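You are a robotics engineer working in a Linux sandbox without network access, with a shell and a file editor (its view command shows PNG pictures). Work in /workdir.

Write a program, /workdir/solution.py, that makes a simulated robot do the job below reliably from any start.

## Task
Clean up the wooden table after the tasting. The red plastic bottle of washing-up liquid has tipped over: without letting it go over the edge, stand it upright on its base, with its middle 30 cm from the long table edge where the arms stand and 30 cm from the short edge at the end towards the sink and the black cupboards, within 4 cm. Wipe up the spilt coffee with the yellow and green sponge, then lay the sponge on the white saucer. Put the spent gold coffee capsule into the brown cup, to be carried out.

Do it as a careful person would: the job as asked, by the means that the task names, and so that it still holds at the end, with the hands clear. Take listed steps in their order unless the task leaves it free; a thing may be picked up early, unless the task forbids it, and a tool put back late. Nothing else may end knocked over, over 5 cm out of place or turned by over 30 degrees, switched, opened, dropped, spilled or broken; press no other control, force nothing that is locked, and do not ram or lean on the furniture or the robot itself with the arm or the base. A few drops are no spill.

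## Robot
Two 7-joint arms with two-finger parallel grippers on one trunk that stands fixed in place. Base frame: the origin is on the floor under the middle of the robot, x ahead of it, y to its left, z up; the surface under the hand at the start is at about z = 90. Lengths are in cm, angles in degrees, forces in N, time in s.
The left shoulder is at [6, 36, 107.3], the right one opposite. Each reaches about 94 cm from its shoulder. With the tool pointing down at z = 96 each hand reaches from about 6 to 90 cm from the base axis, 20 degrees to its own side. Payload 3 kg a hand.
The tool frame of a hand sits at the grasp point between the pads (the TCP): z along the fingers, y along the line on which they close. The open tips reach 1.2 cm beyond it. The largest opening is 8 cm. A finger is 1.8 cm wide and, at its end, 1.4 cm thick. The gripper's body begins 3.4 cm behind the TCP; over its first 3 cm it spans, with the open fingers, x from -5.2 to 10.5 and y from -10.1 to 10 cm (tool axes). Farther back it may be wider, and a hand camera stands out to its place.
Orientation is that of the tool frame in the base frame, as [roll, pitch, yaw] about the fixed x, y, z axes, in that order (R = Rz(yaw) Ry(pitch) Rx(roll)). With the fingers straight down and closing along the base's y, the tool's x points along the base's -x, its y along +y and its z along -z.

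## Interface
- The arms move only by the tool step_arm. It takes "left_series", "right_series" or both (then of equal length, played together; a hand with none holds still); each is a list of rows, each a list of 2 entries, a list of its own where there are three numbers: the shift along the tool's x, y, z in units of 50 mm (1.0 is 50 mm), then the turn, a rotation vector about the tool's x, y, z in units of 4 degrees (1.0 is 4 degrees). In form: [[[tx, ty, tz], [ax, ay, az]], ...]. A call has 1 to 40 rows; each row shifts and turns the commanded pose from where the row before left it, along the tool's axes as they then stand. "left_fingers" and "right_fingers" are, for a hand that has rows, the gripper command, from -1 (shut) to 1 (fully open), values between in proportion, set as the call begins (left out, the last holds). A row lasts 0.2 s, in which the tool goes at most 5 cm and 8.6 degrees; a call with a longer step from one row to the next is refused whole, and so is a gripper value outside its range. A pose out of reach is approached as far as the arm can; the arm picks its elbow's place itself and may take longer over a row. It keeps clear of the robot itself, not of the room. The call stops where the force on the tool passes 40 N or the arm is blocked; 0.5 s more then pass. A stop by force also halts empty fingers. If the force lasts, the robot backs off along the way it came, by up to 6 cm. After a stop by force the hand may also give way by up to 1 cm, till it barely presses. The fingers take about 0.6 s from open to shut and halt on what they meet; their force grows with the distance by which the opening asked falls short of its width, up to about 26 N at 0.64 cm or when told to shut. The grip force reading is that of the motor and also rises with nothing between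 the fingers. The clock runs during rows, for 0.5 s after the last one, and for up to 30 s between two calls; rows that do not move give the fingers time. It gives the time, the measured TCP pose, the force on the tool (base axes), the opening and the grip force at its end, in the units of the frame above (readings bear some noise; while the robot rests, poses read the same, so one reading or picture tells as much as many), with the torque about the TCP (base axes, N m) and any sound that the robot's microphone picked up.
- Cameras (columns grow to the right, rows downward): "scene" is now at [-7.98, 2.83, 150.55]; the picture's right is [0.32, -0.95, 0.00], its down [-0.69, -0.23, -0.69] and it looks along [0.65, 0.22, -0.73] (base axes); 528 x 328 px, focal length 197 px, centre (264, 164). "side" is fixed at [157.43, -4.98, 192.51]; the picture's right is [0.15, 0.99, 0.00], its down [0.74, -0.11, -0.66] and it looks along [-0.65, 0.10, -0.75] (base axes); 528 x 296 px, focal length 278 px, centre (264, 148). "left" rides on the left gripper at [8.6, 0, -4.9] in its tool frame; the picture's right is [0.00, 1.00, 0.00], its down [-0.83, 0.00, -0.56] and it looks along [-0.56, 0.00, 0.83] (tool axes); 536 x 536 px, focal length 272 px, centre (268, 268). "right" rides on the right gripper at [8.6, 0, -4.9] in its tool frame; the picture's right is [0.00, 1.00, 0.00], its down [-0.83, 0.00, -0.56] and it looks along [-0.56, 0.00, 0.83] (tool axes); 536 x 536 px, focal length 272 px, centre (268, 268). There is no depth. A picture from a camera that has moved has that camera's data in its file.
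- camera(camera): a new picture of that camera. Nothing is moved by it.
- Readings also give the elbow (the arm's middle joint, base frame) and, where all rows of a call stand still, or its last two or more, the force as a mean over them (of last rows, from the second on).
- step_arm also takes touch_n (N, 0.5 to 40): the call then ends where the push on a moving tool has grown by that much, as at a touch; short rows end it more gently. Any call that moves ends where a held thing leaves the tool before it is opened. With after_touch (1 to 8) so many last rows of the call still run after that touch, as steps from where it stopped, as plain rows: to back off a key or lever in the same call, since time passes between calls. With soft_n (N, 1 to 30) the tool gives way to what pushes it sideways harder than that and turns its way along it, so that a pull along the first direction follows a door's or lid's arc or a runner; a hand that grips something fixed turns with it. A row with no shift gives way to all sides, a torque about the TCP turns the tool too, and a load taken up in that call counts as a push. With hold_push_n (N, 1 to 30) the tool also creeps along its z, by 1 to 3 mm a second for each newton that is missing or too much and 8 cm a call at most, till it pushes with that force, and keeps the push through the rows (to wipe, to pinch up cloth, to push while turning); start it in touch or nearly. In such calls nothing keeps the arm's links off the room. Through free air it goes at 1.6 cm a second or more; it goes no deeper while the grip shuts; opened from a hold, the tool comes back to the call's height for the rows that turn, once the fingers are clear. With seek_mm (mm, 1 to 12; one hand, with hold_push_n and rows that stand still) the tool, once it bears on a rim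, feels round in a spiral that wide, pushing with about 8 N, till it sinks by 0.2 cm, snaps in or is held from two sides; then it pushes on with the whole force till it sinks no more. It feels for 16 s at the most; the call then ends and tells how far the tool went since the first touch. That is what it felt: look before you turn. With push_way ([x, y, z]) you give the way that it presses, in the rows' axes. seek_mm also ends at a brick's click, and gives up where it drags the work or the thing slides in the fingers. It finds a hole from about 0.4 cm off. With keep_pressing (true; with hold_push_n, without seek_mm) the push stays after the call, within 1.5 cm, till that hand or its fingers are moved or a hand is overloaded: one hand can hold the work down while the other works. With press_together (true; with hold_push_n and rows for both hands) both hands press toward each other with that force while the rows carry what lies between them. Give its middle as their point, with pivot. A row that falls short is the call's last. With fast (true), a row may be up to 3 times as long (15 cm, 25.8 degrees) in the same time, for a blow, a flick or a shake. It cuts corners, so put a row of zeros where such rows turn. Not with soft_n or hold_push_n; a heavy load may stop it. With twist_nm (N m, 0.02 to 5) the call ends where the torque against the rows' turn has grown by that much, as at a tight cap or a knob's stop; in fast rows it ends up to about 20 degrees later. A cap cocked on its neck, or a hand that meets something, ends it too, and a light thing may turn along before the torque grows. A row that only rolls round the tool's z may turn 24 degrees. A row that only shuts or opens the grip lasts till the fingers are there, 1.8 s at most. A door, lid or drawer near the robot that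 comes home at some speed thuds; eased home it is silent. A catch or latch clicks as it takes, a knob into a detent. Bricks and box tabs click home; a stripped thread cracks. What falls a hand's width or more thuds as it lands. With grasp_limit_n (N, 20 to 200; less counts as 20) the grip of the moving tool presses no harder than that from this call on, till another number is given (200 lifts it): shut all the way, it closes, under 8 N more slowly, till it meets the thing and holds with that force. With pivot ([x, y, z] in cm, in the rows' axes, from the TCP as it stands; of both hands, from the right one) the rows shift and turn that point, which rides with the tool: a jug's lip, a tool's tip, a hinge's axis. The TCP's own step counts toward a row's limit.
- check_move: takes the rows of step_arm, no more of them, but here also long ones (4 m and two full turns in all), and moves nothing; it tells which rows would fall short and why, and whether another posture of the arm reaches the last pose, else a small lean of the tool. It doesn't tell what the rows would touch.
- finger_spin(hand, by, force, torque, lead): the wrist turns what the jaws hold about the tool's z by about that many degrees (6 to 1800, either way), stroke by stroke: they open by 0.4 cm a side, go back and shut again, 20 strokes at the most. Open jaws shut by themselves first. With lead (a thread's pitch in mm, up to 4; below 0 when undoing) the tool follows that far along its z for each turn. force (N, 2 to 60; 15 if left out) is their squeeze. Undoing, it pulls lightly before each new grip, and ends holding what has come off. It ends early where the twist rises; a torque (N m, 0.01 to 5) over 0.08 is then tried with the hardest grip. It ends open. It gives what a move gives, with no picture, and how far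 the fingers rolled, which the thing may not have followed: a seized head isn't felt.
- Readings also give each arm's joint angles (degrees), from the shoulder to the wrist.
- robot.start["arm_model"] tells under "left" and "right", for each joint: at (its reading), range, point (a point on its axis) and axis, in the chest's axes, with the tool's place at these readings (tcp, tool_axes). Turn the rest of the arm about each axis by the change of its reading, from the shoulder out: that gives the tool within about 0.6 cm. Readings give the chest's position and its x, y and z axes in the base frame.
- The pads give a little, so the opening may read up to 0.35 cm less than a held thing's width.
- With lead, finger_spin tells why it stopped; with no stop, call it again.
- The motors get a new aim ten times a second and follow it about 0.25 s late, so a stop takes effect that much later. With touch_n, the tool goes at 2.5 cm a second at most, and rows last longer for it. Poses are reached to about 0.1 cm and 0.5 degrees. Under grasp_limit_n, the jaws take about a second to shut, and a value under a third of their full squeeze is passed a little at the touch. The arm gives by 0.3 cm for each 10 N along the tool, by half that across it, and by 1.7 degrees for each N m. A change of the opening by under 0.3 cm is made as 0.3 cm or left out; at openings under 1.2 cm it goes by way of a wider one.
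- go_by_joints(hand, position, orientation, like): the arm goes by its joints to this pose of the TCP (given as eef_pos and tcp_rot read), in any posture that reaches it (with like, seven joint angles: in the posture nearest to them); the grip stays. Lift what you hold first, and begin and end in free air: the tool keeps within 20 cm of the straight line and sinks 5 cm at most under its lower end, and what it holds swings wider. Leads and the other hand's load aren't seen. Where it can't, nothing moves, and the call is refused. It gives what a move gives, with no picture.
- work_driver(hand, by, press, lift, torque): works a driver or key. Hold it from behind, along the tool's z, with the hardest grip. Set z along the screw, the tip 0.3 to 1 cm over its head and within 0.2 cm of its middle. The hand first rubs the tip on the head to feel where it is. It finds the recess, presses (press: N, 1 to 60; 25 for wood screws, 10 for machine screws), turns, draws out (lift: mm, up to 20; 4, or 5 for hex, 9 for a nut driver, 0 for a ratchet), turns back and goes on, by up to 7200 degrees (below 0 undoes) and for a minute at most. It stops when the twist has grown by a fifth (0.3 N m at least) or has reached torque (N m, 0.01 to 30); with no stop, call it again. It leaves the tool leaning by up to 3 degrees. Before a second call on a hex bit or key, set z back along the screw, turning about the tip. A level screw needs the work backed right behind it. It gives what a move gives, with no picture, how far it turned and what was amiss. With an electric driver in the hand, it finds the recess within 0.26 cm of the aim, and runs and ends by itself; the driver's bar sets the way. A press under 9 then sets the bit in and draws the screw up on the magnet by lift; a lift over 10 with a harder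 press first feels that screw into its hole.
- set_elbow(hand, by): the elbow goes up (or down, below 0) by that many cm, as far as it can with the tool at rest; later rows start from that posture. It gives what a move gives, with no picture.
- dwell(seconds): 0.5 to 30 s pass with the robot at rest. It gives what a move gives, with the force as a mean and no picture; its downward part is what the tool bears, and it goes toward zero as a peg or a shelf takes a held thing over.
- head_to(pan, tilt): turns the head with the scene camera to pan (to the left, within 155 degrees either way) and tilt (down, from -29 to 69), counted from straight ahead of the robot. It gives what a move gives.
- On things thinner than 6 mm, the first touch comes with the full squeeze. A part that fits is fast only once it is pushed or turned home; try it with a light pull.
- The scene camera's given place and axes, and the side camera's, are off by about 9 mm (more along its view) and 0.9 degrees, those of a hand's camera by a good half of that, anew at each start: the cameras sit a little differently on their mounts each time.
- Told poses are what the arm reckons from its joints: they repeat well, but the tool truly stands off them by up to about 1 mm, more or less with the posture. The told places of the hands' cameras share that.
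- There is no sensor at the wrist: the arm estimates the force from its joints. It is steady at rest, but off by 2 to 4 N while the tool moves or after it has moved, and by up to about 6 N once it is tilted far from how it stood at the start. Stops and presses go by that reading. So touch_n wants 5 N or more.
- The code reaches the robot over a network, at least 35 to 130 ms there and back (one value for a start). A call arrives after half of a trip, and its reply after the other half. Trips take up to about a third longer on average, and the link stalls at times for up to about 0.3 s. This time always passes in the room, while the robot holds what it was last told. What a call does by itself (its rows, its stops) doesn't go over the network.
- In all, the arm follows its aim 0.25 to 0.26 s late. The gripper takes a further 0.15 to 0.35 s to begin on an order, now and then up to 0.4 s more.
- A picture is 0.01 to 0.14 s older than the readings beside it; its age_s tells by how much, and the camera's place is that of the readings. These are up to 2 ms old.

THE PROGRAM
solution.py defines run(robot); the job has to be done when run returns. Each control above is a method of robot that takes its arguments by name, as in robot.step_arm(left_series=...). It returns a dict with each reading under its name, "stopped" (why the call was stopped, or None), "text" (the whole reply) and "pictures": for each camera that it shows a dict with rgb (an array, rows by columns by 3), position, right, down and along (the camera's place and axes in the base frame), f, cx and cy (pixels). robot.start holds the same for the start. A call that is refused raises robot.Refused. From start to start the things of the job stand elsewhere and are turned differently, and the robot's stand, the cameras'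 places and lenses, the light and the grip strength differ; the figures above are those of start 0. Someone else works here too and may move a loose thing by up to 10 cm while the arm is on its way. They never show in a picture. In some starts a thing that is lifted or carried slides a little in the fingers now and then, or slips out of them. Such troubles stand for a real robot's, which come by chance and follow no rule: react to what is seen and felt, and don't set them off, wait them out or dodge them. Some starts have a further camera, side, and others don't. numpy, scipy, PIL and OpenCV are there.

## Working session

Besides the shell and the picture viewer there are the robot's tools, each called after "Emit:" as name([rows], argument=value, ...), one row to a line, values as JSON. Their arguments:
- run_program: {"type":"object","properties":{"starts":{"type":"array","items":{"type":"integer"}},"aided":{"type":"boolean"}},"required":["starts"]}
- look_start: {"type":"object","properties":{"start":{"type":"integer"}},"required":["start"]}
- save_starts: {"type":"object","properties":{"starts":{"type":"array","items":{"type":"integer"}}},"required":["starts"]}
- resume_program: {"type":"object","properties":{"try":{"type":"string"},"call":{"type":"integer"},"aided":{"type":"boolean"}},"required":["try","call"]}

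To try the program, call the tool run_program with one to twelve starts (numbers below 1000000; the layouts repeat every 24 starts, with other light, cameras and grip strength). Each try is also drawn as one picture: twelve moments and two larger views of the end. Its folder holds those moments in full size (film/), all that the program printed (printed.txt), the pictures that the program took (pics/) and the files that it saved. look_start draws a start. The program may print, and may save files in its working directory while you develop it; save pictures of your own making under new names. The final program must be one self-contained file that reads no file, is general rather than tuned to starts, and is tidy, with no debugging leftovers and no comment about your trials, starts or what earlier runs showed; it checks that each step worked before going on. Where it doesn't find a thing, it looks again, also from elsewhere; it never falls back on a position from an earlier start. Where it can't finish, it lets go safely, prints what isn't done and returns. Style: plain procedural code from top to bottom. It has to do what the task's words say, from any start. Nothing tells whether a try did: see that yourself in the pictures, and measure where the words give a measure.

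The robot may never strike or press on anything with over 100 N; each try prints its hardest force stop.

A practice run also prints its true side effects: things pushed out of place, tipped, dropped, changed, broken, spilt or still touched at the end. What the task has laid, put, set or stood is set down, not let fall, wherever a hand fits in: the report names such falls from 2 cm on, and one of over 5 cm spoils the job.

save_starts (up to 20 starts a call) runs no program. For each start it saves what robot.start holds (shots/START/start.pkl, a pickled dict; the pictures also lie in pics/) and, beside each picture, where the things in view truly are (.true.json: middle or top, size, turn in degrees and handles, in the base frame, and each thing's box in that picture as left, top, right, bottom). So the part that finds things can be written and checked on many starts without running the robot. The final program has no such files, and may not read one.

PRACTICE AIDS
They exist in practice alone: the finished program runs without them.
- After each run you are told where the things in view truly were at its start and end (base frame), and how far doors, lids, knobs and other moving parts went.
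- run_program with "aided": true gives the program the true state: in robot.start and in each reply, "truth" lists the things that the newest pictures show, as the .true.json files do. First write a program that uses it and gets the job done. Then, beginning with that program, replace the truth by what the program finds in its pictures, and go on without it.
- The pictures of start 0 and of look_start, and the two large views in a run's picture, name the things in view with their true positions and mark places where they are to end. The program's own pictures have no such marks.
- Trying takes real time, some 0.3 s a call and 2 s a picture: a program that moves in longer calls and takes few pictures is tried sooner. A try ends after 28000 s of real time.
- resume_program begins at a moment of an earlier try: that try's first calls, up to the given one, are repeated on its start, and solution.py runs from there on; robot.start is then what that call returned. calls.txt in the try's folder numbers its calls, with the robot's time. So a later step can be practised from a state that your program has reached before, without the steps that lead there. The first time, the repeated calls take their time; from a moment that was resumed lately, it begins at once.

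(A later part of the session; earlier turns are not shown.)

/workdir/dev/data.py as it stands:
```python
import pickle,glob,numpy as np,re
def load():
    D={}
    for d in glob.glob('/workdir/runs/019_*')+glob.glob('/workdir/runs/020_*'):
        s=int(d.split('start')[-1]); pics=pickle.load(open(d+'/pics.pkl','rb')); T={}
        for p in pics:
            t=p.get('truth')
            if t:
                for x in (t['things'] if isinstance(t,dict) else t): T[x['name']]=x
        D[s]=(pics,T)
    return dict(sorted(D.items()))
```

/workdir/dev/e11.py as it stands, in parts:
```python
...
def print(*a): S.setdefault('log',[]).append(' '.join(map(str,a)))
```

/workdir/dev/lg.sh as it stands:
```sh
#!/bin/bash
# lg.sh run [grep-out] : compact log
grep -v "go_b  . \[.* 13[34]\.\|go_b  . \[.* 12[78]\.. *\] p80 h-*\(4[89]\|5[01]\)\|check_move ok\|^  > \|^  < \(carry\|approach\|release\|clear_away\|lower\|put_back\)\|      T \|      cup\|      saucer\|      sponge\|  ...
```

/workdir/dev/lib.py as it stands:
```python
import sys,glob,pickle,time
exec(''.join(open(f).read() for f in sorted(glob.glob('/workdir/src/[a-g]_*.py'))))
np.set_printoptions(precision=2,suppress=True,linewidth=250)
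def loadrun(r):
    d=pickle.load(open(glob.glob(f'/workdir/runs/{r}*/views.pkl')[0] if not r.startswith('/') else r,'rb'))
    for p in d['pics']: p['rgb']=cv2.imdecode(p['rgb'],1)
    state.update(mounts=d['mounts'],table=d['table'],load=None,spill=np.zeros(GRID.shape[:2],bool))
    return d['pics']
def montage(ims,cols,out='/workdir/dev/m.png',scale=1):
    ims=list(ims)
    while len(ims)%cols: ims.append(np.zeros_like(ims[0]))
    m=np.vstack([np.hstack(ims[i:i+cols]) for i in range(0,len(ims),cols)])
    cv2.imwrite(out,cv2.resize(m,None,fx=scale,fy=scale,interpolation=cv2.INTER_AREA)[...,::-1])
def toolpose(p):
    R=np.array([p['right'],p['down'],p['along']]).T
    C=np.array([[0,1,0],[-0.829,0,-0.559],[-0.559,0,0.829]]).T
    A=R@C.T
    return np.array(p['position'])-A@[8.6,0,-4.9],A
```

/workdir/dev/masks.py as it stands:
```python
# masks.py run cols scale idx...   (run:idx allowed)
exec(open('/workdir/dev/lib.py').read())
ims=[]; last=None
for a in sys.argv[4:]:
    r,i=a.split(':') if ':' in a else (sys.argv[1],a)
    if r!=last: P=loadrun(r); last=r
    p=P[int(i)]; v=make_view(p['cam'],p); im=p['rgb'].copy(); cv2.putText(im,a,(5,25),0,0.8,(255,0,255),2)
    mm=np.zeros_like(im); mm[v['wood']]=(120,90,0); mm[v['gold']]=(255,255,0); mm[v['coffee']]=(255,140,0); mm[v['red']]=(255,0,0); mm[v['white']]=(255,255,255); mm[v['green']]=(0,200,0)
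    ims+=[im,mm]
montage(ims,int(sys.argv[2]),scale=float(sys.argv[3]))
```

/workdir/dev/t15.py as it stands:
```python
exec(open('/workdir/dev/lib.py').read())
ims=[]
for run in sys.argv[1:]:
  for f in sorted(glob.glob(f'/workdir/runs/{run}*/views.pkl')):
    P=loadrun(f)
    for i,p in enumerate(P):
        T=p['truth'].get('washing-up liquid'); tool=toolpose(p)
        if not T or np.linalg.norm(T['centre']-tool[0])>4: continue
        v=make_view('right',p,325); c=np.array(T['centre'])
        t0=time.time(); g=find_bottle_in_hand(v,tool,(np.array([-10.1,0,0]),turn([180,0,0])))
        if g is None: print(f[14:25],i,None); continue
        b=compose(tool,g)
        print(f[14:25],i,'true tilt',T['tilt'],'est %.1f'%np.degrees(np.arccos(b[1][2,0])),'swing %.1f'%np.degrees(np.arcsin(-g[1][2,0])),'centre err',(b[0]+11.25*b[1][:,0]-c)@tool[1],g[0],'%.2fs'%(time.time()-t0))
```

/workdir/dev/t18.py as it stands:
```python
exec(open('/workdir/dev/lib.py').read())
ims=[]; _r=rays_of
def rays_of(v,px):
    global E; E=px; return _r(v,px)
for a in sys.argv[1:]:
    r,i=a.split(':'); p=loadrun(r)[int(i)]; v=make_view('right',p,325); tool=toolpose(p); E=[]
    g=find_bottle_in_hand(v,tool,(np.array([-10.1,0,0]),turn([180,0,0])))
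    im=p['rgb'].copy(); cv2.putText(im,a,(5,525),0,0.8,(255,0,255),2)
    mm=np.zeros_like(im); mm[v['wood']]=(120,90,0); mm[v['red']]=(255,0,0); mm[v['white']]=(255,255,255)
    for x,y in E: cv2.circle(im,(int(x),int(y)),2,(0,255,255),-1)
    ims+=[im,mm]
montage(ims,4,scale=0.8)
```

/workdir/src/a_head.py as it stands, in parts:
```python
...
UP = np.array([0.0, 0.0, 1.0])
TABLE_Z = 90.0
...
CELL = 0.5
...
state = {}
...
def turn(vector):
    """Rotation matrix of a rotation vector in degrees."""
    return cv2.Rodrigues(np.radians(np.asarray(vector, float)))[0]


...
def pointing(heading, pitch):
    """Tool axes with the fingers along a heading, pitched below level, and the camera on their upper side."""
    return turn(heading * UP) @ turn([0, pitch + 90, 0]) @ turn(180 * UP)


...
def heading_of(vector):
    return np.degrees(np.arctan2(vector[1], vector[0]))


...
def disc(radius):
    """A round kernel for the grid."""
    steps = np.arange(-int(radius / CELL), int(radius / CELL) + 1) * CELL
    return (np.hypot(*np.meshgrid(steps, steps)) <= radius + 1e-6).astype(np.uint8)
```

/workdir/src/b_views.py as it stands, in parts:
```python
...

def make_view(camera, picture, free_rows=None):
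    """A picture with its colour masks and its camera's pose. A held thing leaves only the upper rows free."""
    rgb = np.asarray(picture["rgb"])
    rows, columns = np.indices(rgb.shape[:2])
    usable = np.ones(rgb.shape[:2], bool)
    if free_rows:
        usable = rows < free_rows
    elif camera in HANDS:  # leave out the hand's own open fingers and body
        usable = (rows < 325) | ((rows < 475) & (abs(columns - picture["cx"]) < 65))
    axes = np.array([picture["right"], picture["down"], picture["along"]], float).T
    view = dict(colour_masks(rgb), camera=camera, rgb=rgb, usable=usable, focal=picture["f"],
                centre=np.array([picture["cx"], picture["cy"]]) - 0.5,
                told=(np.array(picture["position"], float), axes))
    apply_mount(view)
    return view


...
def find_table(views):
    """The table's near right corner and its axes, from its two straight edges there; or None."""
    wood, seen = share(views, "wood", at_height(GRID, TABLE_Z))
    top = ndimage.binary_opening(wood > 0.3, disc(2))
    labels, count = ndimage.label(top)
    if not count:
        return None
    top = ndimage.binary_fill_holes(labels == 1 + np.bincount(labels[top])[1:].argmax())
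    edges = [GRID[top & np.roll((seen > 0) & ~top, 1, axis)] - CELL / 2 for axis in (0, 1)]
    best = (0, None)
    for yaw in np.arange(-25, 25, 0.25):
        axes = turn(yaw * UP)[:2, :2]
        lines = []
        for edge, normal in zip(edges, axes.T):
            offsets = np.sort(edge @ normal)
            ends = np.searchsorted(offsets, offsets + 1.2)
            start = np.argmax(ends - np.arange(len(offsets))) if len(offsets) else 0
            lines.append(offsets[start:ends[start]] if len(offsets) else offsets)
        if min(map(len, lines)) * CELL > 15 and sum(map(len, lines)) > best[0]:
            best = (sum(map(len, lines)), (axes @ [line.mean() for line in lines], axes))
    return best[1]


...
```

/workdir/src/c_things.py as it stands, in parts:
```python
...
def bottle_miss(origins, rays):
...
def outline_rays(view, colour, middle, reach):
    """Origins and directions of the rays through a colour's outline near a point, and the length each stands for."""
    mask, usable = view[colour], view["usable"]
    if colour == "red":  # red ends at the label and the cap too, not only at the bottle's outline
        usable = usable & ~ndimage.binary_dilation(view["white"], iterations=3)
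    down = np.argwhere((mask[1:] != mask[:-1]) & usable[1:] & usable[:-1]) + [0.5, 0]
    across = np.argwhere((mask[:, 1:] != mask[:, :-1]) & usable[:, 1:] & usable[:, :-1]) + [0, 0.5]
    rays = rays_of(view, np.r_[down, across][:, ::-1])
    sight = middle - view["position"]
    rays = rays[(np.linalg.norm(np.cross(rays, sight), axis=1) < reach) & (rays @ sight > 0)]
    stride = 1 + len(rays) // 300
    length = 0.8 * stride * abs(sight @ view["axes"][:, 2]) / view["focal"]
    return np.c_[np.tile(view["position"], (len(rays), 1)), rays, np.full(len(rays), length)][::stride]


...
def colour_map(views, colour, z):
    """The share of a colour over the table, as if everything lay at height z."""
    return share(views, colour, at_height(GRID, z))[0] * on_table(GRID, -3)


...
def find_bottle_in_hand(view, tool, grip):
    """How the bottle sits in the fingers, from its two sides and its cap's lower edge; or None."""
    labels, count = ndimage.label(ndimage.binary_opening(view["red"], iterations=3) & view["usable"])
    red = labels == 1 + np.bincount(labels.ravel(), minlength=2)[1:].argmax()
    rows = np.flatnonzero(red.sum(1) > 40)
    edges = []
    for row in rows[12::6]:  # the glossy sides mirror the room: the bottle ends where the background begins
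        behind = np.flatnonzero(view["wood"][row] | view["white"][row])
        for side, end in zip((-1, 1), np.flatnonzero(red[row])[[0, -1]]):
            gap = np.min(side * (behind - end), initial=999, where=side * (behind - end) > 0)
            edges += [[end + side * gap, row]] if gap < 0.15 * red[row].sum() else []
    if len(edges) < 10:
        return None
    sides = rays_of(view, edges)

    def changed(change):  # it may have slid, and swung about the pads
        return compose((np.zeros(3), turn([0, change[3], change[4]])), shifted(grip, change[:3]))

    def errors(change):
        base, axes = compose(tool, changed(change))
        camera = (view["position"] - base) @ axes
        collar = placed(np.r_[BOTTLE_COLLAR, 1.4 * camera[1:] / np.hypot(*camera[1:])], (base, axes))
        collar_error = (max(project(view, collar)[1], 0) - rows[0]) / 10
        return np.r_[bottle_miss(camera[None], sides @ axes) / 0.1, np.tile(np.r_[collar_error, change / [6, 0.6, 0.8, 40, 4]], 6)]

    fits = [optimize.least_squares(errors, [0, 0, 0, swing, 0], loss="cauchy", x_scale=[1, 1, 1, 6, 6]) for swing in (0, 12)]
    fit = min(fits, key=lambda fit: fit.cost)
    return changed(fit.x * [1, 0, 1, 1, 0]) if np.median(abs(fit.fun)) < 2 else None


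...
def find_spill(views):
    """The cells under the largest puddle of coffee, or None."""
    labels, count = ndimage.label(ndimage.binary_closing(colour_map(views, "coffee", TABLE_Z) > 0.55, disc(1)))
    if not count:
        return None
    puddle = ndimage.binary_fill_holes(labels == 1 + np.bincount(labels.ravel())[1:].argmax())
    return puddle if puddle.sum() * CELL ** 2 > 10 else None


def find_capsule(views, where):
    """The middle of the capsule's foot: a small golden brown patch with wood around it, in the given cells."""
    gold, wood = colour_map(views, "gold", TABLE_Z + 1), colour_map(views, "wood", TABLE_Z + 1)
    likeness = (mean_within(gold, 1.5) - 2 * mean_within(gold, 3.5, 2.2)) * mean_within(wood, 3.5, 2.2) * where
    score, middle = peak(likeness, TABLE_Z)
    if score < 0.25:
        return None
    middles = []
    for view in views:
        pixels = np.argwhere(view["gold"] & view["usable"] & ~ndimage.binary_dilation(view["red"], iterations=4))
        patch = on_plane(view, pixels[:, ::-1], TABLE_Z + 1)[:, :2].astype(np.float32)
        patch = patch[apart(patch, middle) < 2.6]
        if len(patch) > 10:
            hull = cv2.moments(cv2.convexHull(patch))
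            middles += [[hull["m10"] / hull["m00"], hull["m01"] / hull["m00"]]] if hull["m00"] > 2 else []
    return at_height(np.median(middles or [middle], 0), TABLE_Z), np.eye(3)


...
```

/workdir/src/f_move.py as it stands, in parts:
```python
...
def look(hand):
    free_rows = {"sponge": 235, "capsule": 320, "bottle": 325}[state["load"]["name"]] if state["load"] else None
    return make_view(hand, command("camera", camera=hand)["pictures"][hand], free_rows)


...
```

View /workdir/dev/m.png

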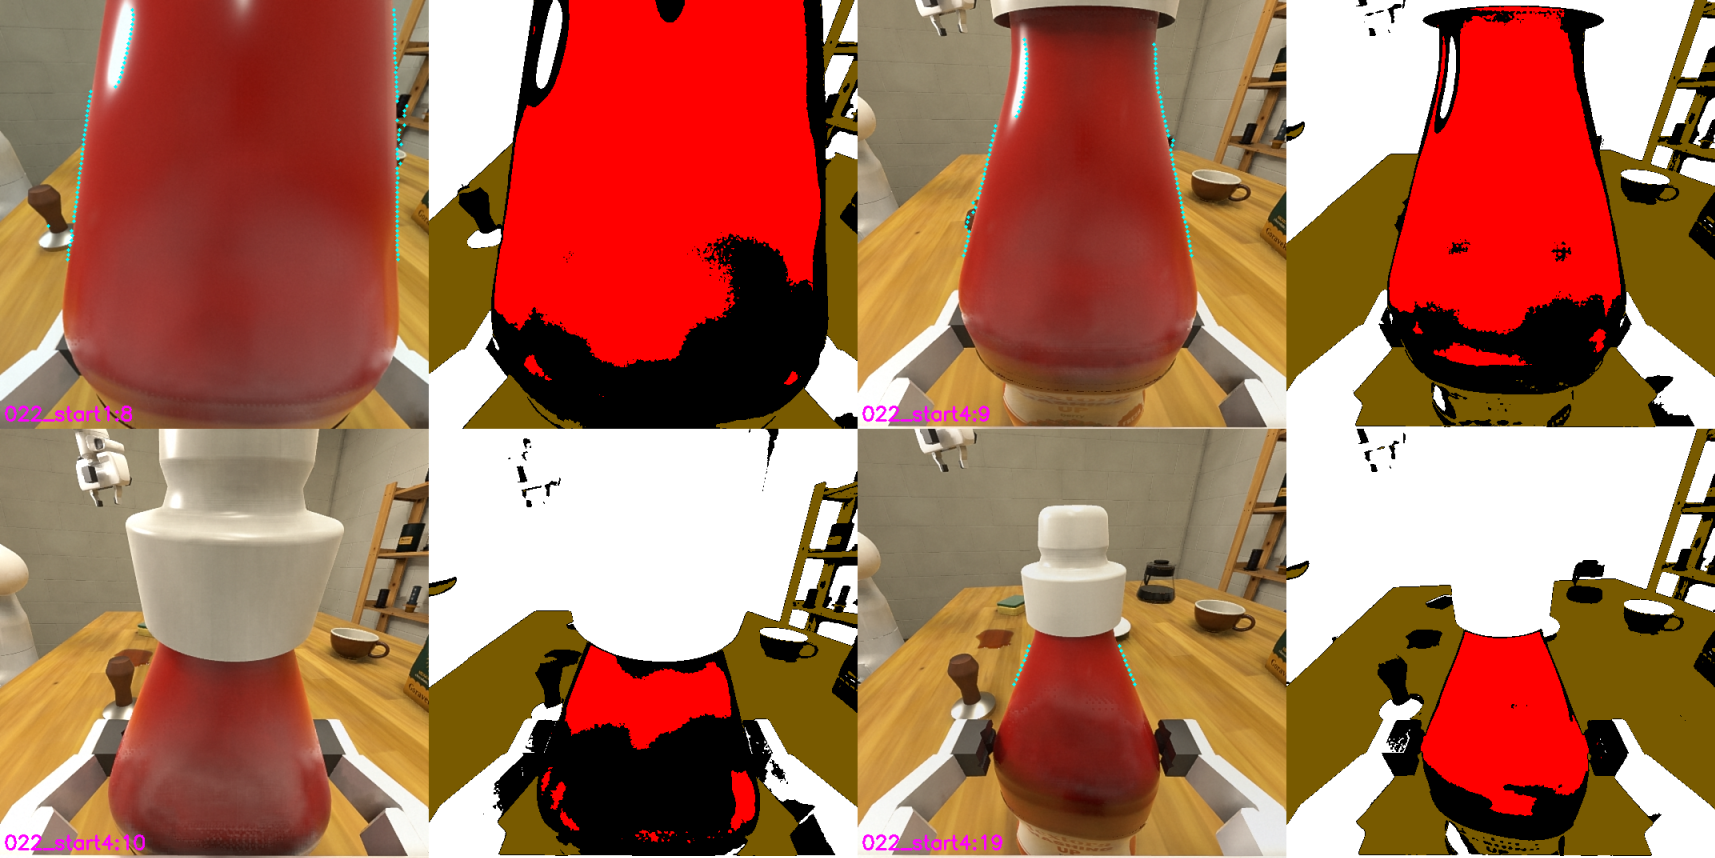

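```bash
cd /workdir && grep -h " fit " runs/022_*/log.txt | sort | awk '{a[$2]=a[$2]" "$4"/"$6} END{for(k in a) print k,a[k]}'; python3 - <<'EOF'
import pickle
for s in range(40):
    d=pickle.load(open(f'/workdir/shots/{s}/start.pkl','rb'))['pictures']
    print(s,[(int(d[c]['f']),d[c]['rgb'].shape[0]) for c in ('left','right')],end='; ')
EOF
echo; dev/lg.sh 022_start1 | sed -n '28,62p'; dev/lg.sh 022_start2 | sed -n '20,90p'
```

```text
saucer  20.3/26.5 21.1/23.3 21.3/29.0 21.8/21.8 22.6/22.6
sponge  24.6/24.6 24.8/24.8 24.9/24.9 25.5/25.5 25.5/25.5
cup  10.9/20.3 11.7/21.4 11.8/14.5 19.7/21.0 21.7/22.6 22.6/23.3 26.8/31.7 8.0/9.0
bottle  21.3/60.9 27.7/80.1 32.8/84.6 34.0/79.2 34.4/80.1 34.5/79.2 35.9/88.5 37.1/72.1 39.1/60.4 39.2/72.6 6.3/30.1
0 [(272, 536), (272, 536)]; 1 [(272, 536), (272, 536)]; 2 [(272, 536), (272, 536)]; 3 [(272, 536), (272, 536)]; 4 [(272, 536), (272, 536)]; 5 [(272, 536), (272, 536)]; 6 [(272, 536), (272, 536)]; 7 [(272, 536), (272, 536)]; 8 [(272, 536), (272, 536)]; 9 [(272, 536), (272, 536)]; 10 [(272, 536), (272, 536)]; 11 [(272, 536), (272, 536)]; 12 [(272, 536), (272, 536)]; 13 [(272, 536), (272, 536)]; 14 [(272, 536), (272, 536)]; 15 [(272, 536), (272, 536)]; 16 [(272, 536), (272, 536)]; 17 [(272, 536), (272, 536)]; 18 [(272, 536), (272, 536)]; 19 [(272, 536), (272, 536)]; 20 [(272, 536), (272, 536)]; 21 [(272, 536), (272, 536)]; 22 [(272, 536), (272, 536)]; 23 [(272, 536), (272, 536)]; 24 [(272, 536), (272, 536)]; 25 [(272, 536), (272, 536)]; 26 [(272, 536), (272, 536)]; 27 [(272, 536), (272, 536)]; 28 [(272, 536), (272, 536)]; 29 [(272, 536), (272, 536)]; 30 [(272, 536), (272, 536)]; 31 [(272, 536), (272, 536)]; 32 [(272, 536), (272, 536)]; 33 [(272, 536), (272, 536)]; 34 [(272, 536), (272, 536)]; 35 [(272, 536), (272, 536)]; 36 [(272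, 536), (272, 536)]; 37 [(272, 536), (272, 536)]; 38 [(272, 536), (272, 536)]; 39 [(272, 536), (272, 536)]; 
34 t75 series=13 touch=6 r [ 50.5 -16.4 100.3] p-11 h85 w7.7 g36.2 F[-1.8 -1.1 -5.4] STOP in row 13 (right hand): touch 
35 t77 series=5 fingers=1.0 r [ 50.6 -16.4 100.3] p-11 h85 w8.0 g0.1 F[-1. -1.3 -1.5] 
36 t79 series=9 r [ 49.3 -24. 98.9] p-11 h85 w8.0 g0.1 F[-1.1 1. -1.5] STOP in row 9 (right hand): the arm was blocked (hand on something outside) 
37 t84 series=21 r [ 49.3 -24. 127.9] p-11 h85 w8.0 g0.0 F[-2.6 0.5 -3.6] 
 pics 10 11 12
45 t99 go_b l [ 28. 62. 128.] p80 h50 w8.0 g0.0 F[4. 2. 2.1] 
 pics 13 14 15
52 t109 go_b r [ 28. -62. 128.] p80 h-50 w8.0 g0.1 F[ 1.8 -1.1 0.4] 
 bottle [ 49.6 -21.9 92.5] x[-0.31, -0.95, -0.01] z[-0.0, -0.01, 1.0]
 coffee 57.5 in_cup False goal [ 49.9 -17.9 90. ]
53 t114 go_b r [ 47.4 -28.6 128. ] p90 h-108 w8.0 g0.1 F[ 2.2 -2.3 -0.2] 
55 t118 series=22 r [ 47.4 -28.8 101.5] p90 h-108 w8.0 g0.0 F[ 0.1 -1.9 -0.5] 
 pics 16
 fit bottle agreed 21.3 of 60.9
 ! look_closer the bottle is no longer where it was
57 t124 series=21 r [ 47.5 -28.8 128. ] p90 h-108 w8.0 g0.1 F[ 1.3 -1.8 -0.7] 
58 t127 go_b r [ 28. -62. 128.] p80 h-50 w8.0 g0.0 F[ 1.2 -3.7 1.1] 
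 pics 17 18 19 20 21 22
72 t146 go_b r [ 28. -62. 128.] p80 h-50 w8.0 g0.0 F[ 2.8 -1.2 1.5] 
 bottle [ 49.2 -36.6 92.5] x[-0.02, 1.0, -0.0] z[-0.0, 0.0, 1.0]
 coffee 58.0 in_cup False goal [ 49.9 -17.9 90. ]
 pics 23 24 25
79 t155 go_b l [ 28. 62. 128.] p80 h50 w8.0 g0.1 F[2.7 1.2 2.7] 
 pics 26 27 28
 bottle [ 49.8 -21.9 92.5] x[-0.33, -0.94, 0.01] z[0.0, 0.01, 1.0]
 coffee 58.0 in_cup False goal [ 49.9 -17.9 90. ]
87 t168 go_b r [ 47.5 -28.3 128. ] p89 h-109 w8.0 g0.1 F[-0.2 -2.4 0. ] 
89 t173 series=22 r [ 47.5 -28.4 101.6] p90 h-109 w8.0 g0.0 F[ 0. -2.7 2.1] 
 pics 29
 fit bottle agreed 39.1 of 60.4
 < look_closer 0.0s bottle [ 49.9 -21.6 92.5] shift [0.1, 0.27, 0.0]
91 t178 series=20 touch=7 r [ 47.5 -28.1 92.7] p90 h-109 w8.0 g0.1 F[ 2. -2.2 1. ] 
92 t180 series=5 fingers=-1.0 r [ 47.5 -28.2 92.7] p89 h-109 w7.1 g36.2 F[ 2.1 -2. 2.7] 
93 t182 series=5 fingers=1.0 r [ 47.5 -28.2 92.7] p89 h-109 w8.0 g0.0 F[ 2. -1.8 2.6] 
94 t184 series=7 touch=10 r [ 46.5 -31.1 92.6] p89 h-109 w8.0 g0.0 F[ 0. -1.1 -0.5] 
29 t66 series=21 r [ 55. -22.6 103.2] p-4 h71 w7.7 g29.5 F[-0.8 -0.7 -6.2] 
 pics 8
 < held_bottle 0.1s grip [-10.2 0.1 -1.4] x[1.0, -0.01, 0.07] base [ 55. -23.4 93. ] up[-0.025, 0.015, 1.0]
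31 t69 series=13 touch=6 r [ 55. -22.4 100.2] p-4 h71 w7.7 g30.7 F[-1. -1. -6.1] STOP in row 11 (right hand): touch 
32 t70 series=5 fingers=1.0 r [ 55. -22.5 100.2] p-4 h71 w8.0 g0.0 F[ 1.2 -1.6 -0.9] 
33 t73 series=10 r [ 52. -31. 99.7] p-4 h71 w8.0 g0.1 F[-0.5 1.6 -2.7] 
34 t78 series=21 r [ 52. -30.9 128.1] p-4 h71 w8.0 g0.0 F[ 0.3 -2.1 -2.1] 
 pics 9 10 11
42 t93 go_b l [ 28. 62. 128.] p80 h50 w8.0 g0.0 F[-0.2 1.1 1.5] 
 pics 12 13 14
 bottle [ 55.4 -21.9 90. ] x[0.0, 0.0, 1.0] z[-0.37, -0.93, 0.0]
 coffee 57.8 in_cup False goal [ 54.8 -22.9 90. ]
50 t105 go_b l [ 35.1 53.1 128. ] p90 h55 w8.0 g0.1 F[0.5 0.9 0. ] 
52 t110 series=22 l [ 35.1 53.2 101.2] p90 h55 w8.0 g0.0 F[1.3 0.7 0.2] 
 pics 15
 fit sponge agreed 24.8 of 24.8
 < look_closer 0.0s sponge [35. 53.7 93.2] shift [-0.08, 0.64, 0.0]
54 t112 series=5 fingers=0.95 l [ 35.1 53.2 101.2] p90 h55 w8.0 g0.0 F[1.4 0.7 0.3] 
55 t116 series=21 touch=7 l [35. 53.7 92.3] p90 h56 w8.0 g0.1 F[0.5 0.7 0.3] 
56 t118 series=5 fingers=0.05 l [35. 53.7 92.3] p90 h56 w4.4 g6.4 F[0.2 0.6 1.2] 
57 t120 series=6 l [35. 53.7 95.8] p90 h55 w4.4 g6.1 F[-0.1 -1.1 -0.4] 
59 t126 series=22 l [50.3 15. 95.4] p90 h90 w4.4 g6.4 F[-0.4 1. 1.1] 
60 t129 series=13 touch=6 l [50. 15. 92.1] p90 h90 w4.3 g7.1 F[1.1 0.5 4. ] STOP in row 12 (left hand): touch 
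61 t137 series=40 hold_=6 l [40. 21. 91.8] p89 h90 w4.4 g6.8 F[-4.4 -1.5 6.5] 
62 t140 series=9 hold_=6 l [49.9 21.1 91.8] p89 h90 w4.4 g6.9 F[-4.2 0.3 6.8] 
63 t141 series=4 l [49.9 21.1 95.2] p89 h90 w4.3 g6.2 F[ 1.4 0.3 -0.8] 
65 t146 series=22 l [50.5 6.8 99. ] p58 h120 w4.3 g6.0 F[ 0.7 0.5 -0.3] 
 pics 16
 < wipe 0.9s coffee 0.0
68 t152 series=22 l [67.3 15.5 97.8] p90 h120 w4.3 g6.4 F[ 1.4 -0.6 -0.4] 
 pics 17
 fit saucer agreed 21.8 of 21.8
 < look_closer 0.0s saucer [65.3 19. 91.9] shift [-0.18, 0.02, 0.0]
70 t153 series=2 l [65.4 19. 97.8] p90 h119 w4.3 g6.2 F[ 1.7 -1.1 -0.7] 
71 t157 series=17 touch=6 l [65.3 18.9 92.6] p90 h120 w4.3 g6.7 F[ 2.2 -0.3 4.1] STOP in row 17 (left hand): touch 
72 t159 series=5 fingers=0.79 l [65.3 19. 92.5] p90 h120 w7.1 g0.1 F[0.2 0.5 1.7] 
73 t161 series=7 l [65.4 18.9 98.5] p90 h120 w7.1 g0.0 F[-0.1 -1. -1. ] 
74 t166 series=21 l [ 65.4 18.7 128.1] p90 h120 w7.1 g0.1 F[0.6 1. 0. ] 
75 t168 series=5 fingers=1.0 l [ 65.4 18.7 128.1] p90 h120 w8.0 g0.1 F[ 0.5 1.1 -0.1] 
 pics 18 19 20
83 t181 go_b l [ 28. 62. 128.] p80 h50 w8.0 g0.1 F[-0.6 0.8 -0.8] 
 pics 21 22 23
90 t190 go_b r [ 28. -62. 128.] p80 h-50 w8.0 g0.0 F[1.5 1.1 1.7] 
 bottle [ 55.4 -21.9 90. ] x[0.0, 0.0, 1.0] z[-0.38, -0.93, 0.0]
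 coffee 0.0 in_cup False goal [ 54.8 -22.9 90. ]
91 t194 go_b l [ 85.7 22.6 128. ] p48 h-3 w8.0 g0.0 F[-0.7 -0.7 1.6] 
93 t199 series=22 l [89.6 22. 98.7] p48 h-3 w8.0 g0.1 F[1. 0. 0.1] 
 pics 24
 < look_closer 0.0s capsule [95.8 21.8 90. ] shift [0.22, 0.16, 0.0]
95 t201 series=5 fingers=0.4 l [89.6 22. 98.7] p48 h-3 w5.5 g0.1 F[ 1. -0.1 0.1] 
96 t206 series=20 touch=7 l [95.8 21.8 92.1] p48 h-3 w5.5 g0.1 F[0.1 0.2 0.4] 
97 t208 series=5 fingers=-1.0 grasp=20 l [95.8 21.8 92.1] p48 h-3 w2.7 g17.9 F[0. 0.1 0.6] 
98 t210 series=6 l [95.8 21.8 95.5] p48 h-3 w2.7 g17.4 F[ 1.1 -0.9 0.4] 
100 t216 series=22 l [85.2 8.5 99.7] p53 h-19 w2.6 g16.6 F[1.7 0.2 1.4] 
 pics 25
 fit cup agreed 19.7 of 21.0
 < look_closer 0.0s cup [90. 6.8 95.9] shift [0.08, -0.05, 0.0]
102 t217 series=4 l [89.9 6.7 99.6] p53 h-19 w2.6 g16.5 F[-0.8 2. 0.7] 
103 t220 series=13 touch=6 l [90. 6.8 95.2] p53 h-19 w2.6 g15.9 F[0.5 1.3 1.4] 
 pics 26
 fit cup agreed 8.0 of 9.0
 < look_closer 0.0s cup [90. 6.8 95.9] shift [-0.0, -0.05, 0.0]
105 t222 series=5 fingers=-0.09 l [90. 6.8 95.2] p53 h-20 w3.6 g0.1 F[0.9 1.2 0.6] 
106 t224 series=5 l [90. 6.9 99.7] p53 h-19 w3.6 g0.1 F[1.4 0.3 1.2] 
107 t225 series=2 l [85.3 8.5 99.7] p53 h-19 w3.6 g0.0 F[ 1.1 -0.7 -0.3] 
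108 t230 series=21 l [ 81.7 9.7 128. ] p53 h-19 w3.6 g0.0 F[-0.3 -0.8 0.8] 
109 t232 series=5 fingers=1.0 l [ 81.7 9.7 128. ] p53 h-19 w8.0 g0.1 F[-0.1 -0.8 0.6] 
110 t235 go_b l [ 28. 62. 128.] p80 h50 w8.0 g0.2 F[ 0.3 -1. 0.5] 
 pics 27 28 29 30 31 32
124 t253 go_b r [ 28. -62. 128.] p80 h-50 w8.0 g0.0 F[ 0.5 0.2 -0.4] 
 bottle [ 55.4 -22. 90. ] x[0.0, 0.0, 1.0] z[-0.39, -0.92, 0.0]
```

```bash
cd /workdir && cat > /tmp/a.py <<'EOF'
exec(open('/workdir/dev/lib.py').read())
for r in ('022_start1','022_start0','022_start2','022_start4'):
    P=loadrun(r); print([(p['cam'][0],round(p['f'])) for p in P[:10]],P[0]['cx'],state['mounts'])
EOF
python3 /tmp/a.py; cat runs/022_start1/pics/00[0-9]_right.json | head -c 1500; ls runs/022_start1/pics | head -20;  python3 dev/masks.py 022_start1 6 0.55 3 7 16 20 21 22
```

```text
[('l', 272), ('l', 272), ('l', 272), ('r', 272), ('r', 272), ('r', 272), ('r', 272), ('r', 272), ('r', 272), ('r', 272)] 268.0 {'left': array([ 0.03,  0.07,  0.14, -0.11, -0.03,  0.56]), 'right': array([-0.35,  0.14,  1.67,  0.33,  0.52, -0.24])}
[('l', 272), ('l', 272), ('l', 272), ('r', 272), ('r', 272), ('r', 272), ('r', 272), ('r', 272), ('r', 272), ('r', 272)] 268.0 {'left': array([-0.14, -0.37,  0.01,  0.29, -0.3 , -0.13]), 'right': array([ 0.09, -0.23, -0.88,  0.02, -0.13, -0.11])}
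[('l', 272), ('l', 272), ('l', 272), ('r', 272), ('r', 272), ('r', 272), ('r', 272), ('r', 272), ('r', 272), ('l', 272)] 268.0 {'left': array([-0.29, -0.82,  0.55,  0.04, -0.06,  0.23]), 'right': array([-0.73, -0.06, -0.91,  0.21, -0.29, -0.08])}
[('l', 272), ('l', 272), ('l', 272), ('r', 272), ('r', 272), ('r', 272), ('r', 272), ('r', 272), ('r', 272), ('r', 272)] 268.0 {'left': array([ 0.1 ,  0.47, -0.08,  0.75, -0.58, -0.04]), 'right': array([-0.09, -0.26, -0.25, -0.17, -0.22, -0.07])}
{"position": [39.97, 0.43, 131.9], "right": [-0.0015, 1.0, -0.002], "down": [0.8267, 0.0024, 0.5627], "along": [0.5627, -0.0008, -0.8267], "f": 272.5, "cx": 268.0, "cy": 268.0, "age_s": 0.046}000_left.json
000_left.png
000_right.json
000_right.png
000_scene.json
000_scene.png
000_side.json
000_side.png
004_left.json
004_left.png
007_left.json
007_left.png
009_left.json
009_left.png
013_right.json
013_right.png
015_right.json
015_right.png
017_right.json
017_right.png
```

View /workdir/dev/m.png

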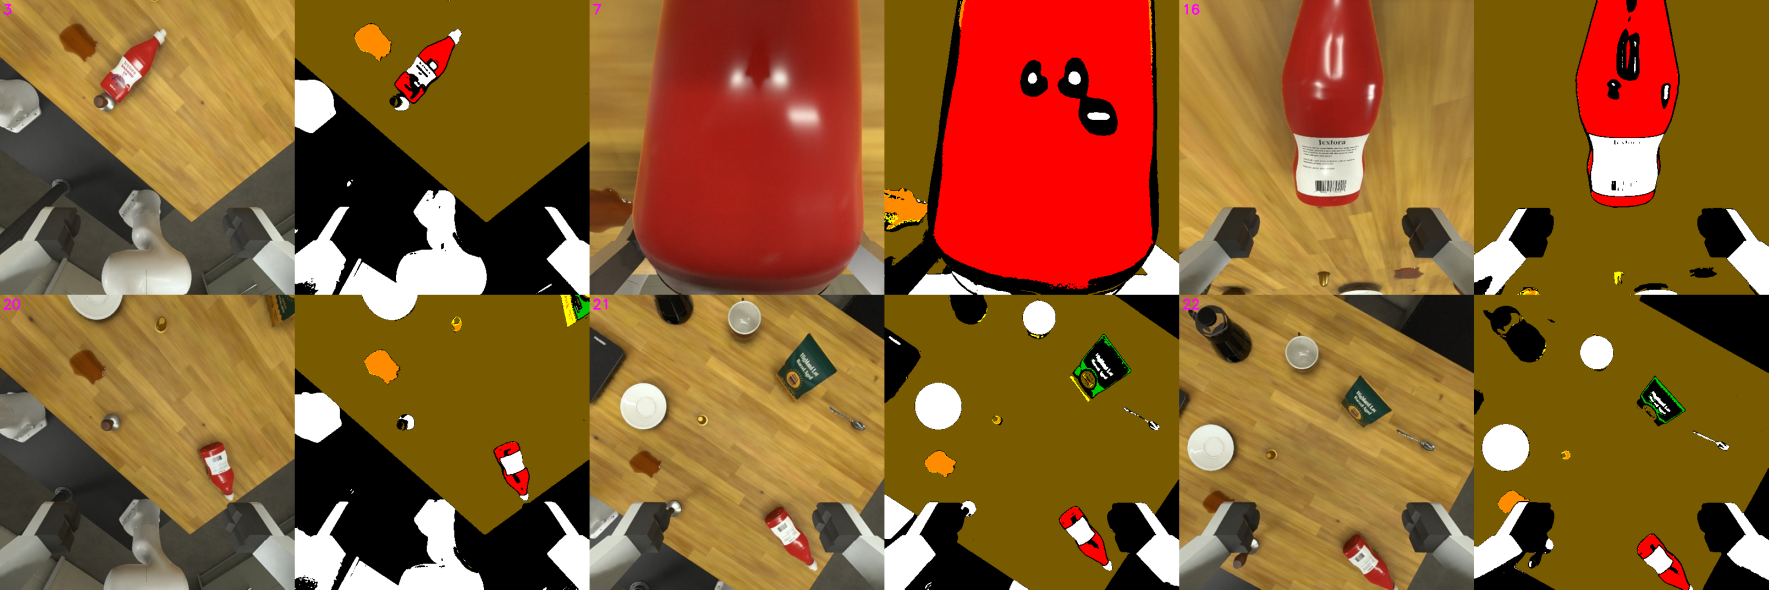

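```bash
cd /workdir && cat > dev/ed.py <<'EOF'
def sub(p,old,new):
    p='/workdir/'+p; s=open(p).read(); assert s.count(old)==1,(p,s.count(old),old); open(p,'w').write(s.replace(old,new))
def between(p,a,b,new):
    p='/workdir/'+p; s=open(p).read(); i=s.index(a); j=s.index(b,i) if b else len(s); open(p,'w').write(s[:i]+new+s[j:])
A,B,C,D,E,F,G=['src/'+x+'.py' for x in 'a_head b_views c_things d_clear e_arm f_move g_jobs'.split()]
EOF
python3 - <<'EOF'
exec(open('/workdir/dev/ed.py').read())
between(C,'    mask, usable = view[colour], view["usable"]','    down = np.argwhere','''    mask, usable = view[colour], view["usable"]
    sight = middle - view["position"]
    pixel = max(sight @ view["axes"][:, 2], 5) / view["focal"]
    if colour == "red":  # red also ends at the label and at highlights: the bottle ends where the wood begins
        mask = large_parts(view["wood"], 400)
        usable = usable & ndimage.binary_dilation(view["red"], iterations=2 + int(0.3 / pixel))
''')
sub(C,'''    sight = middle - view["position"]
    rays = rays[''','''    rays = rays[''')
sub(C,'''    length = 0.8 * stride * abs(sight @ view["axes"][:, 2]) / view["focal"]
    return np.c_[np.tile(view["position"], (len(rays), 1)), rays, np.full(len(rays), length)][::stride]''','''    return np.c_[np.tile(view["position"], (len(rays), 1)), rays, np.full(len(rays), 0.8 * stride * pixel)][::stride]''')
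sub(B,'def make_view(','''def large_parts(mask, least=None):
    """The connected parts of a mask with at least so many cells; without a number, the largest."""
    labels = ndimage.label(mask)[0]
    sizes = np.bincount(labels[mask], minlength=labels.max() + 1)
    return mask & (sizes >= (least or sizes.max()))[labels]


def make_view(''')
sub(B,'''    top = ndimage.binary_opening(wood > 0.3, disc(2))
    labels, count = ndimage.label(top)
    if not count:
        return None
    top = ndimage.binary_fill_holes(labels == 1 + np.bincount(labels[top])[1:].argmax())
''','''    top = ndimage.binary_fill_holes(large_parts(ndimage.binary_opening(wood > 0.3, disc(2))))
''')
sub(B,'''usable = (rows < 325) | ((rows < 475) & (abs(columns - picture["cx"]) < 65))''','''aside = abs(columns - picture["cx"])
        usable = (rows < np.maximum(325, 155 + aside)) | ((rows < 475) & (aside < 65))''')
between(C,'    labels, count = ndimage.label(ndimage.binary_closing(colour_map(views, "coffee"','def find_capsule','''    puddle = large_parts(ndimage.binary_closing(colour_map(views, "coffee", TABLE_Z) > 0.55, disc(1)))
    return ndimage.binary_fill_holes(puddle) if puddle.sum() * CELL ** 2 > 10 else None


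''')
between(C,'    labels, count = ndimage.label(ndimage.binary_opening(view["red"]','    if len(edges) < 10','''    red = large_parts(ndimage.binary_opening(view["red"], iterations=3) & view["usable"])
    background = large_parts(view["wood"] | view["white"], 4000)
    rows = np.flatnonzero(red.sum(1) > 40)
    edges = []
    for row in rows[12::6]:  # the glossy sides mirror the room: the bottle ends where the background begins
        for side, end in zip((-1, 1), np.flatnonzero(red[row])[[0, -1]]):
            gaps = side * (np.flatnonzero(background[row]) - end)
            gap = np.min(gaps, initial=999, where=gaps > 0)
            edges += [[end + side * gap, row]] if gap < 0.2 * red[row].sum() else []
''')
sub(F,'"bottle": 325}','"bottle": 345}')
EOF
sed -i "s/make_view('right',p,325)/make_view('right',p,345)/" dev/t15.py dev/t18.py
cat > dev/t16.py <<'EOF'
exec(open('/workdir/dev/lib.py').read())
from scipy.optimize import least_squares
sys.path.insert(0,'dev')
from data import load
data=[]; _r=rays_of
def rays_of(v,px):
    global E; E=px; return _r(v,px)
for run in sys.argv[1:]:
  for f in glob.glob(f'/workdir/runs/{run}*/views.pkl'):
    P=loadrun(f); n=0
    for i,p in enumerate(P):
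        T=p['truth'].get('washing-up liquid'); tool=toolpose(p)
        if not T or np.linalg.norm(T['centre']-tool[0])>2.5: continue
        view=make_view('right',p,345); c=np.array(T['centre'])
        h=heading_of(tool[1][:,0]+tool[1][:,2]); pitch=np.degrees(np.arctan2(-tool[1][2,2],tool[1][2,0])); tilt=T['tilt']
        if abs(pitch)<25 or n>1: continue
        n+=1; axes=pointing(h,tilt)@turn([180,0,0]); base=c-11.25*axes[:,0]
        find_bottle_in_hand(view,tool,(np.array([-10.1,0,0]),turn([180,0,0])))
        data.append(((view['position']-base)@axes,_r(view,E)@axes,2))
D=load(); M=pickle.load(open('dev/mounts.pkl','rb'))
for s,(pics,T) in D.items():
    if s%24 in (3,12,14,17,19): continue
    state['mounts']=M[s]; T=pics[8]['truth']; T=[x for x in (T['things'] if isinstance(T,dict) else T) if 'wash' in x['name']][0]; axes=turn((T['yaw']+90)*UP); base=np.array(T['centre'])-11.25*axes[:,0]
    for k in (8,6,4):
        v=make_view(pics[k]['cam'],pics[k]); o=outline_rays(v,'red',base+10*axes[:,0],13)[::3]
        if len(o)>5: data.append(((v['position']-base)@axes,o[:,3:6]@axes,1 if k==8 else .5))
xs=np.array([0,0.5,3.5,7,10,13,14.5,16,18.5,19.4]); B0=BOTTLE.copy()
def setp(w):
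    global BOTTLE
    BOTTLE=np.r_[np.c_[xs,w,np.minimum(B0[:10,2]+(w-B0[:10,1])*0.8*(xs>14),w)],B0[10:]]
def err(w):
    setp(w); return np.r_[np.concatenate([k*bottle_miss(c[None],r) for c,r,k in data]),(w-B0[:10,1])*0.3]
r=least_squares(err,B0[:10,1],loss='cauchy',f_scale=0.15,diff_step=1e-2); setp(r.x); print(BOTTLE, np.percentile(abs(r.fun),[50,80,95]))
EOF
python3 dev/t16.py 021 022
```

```text
[[ 0.    4.01  2.2 ]
 [ 0.5   3.99  2.45]
 [ 3.5   4.08  2.5 ]
 [ 7.    3.69  2.3 ]
 [10.    4.    2.5 ]
 [13.    3.96  2.5 ]
 [14.5   3.31  2.34]
 [16.    2.63  2.01]
 [18.5   1.5   1.34]
 [19.4   1.18  1.18]
 [19.5   1.5   1.5 ]
 [21.1   1.5   1.5 ]
 [21.2   0.9   0.9 ]
 [22.5   0.9   0.9 ]] [0.07 0.14 0.23]
```

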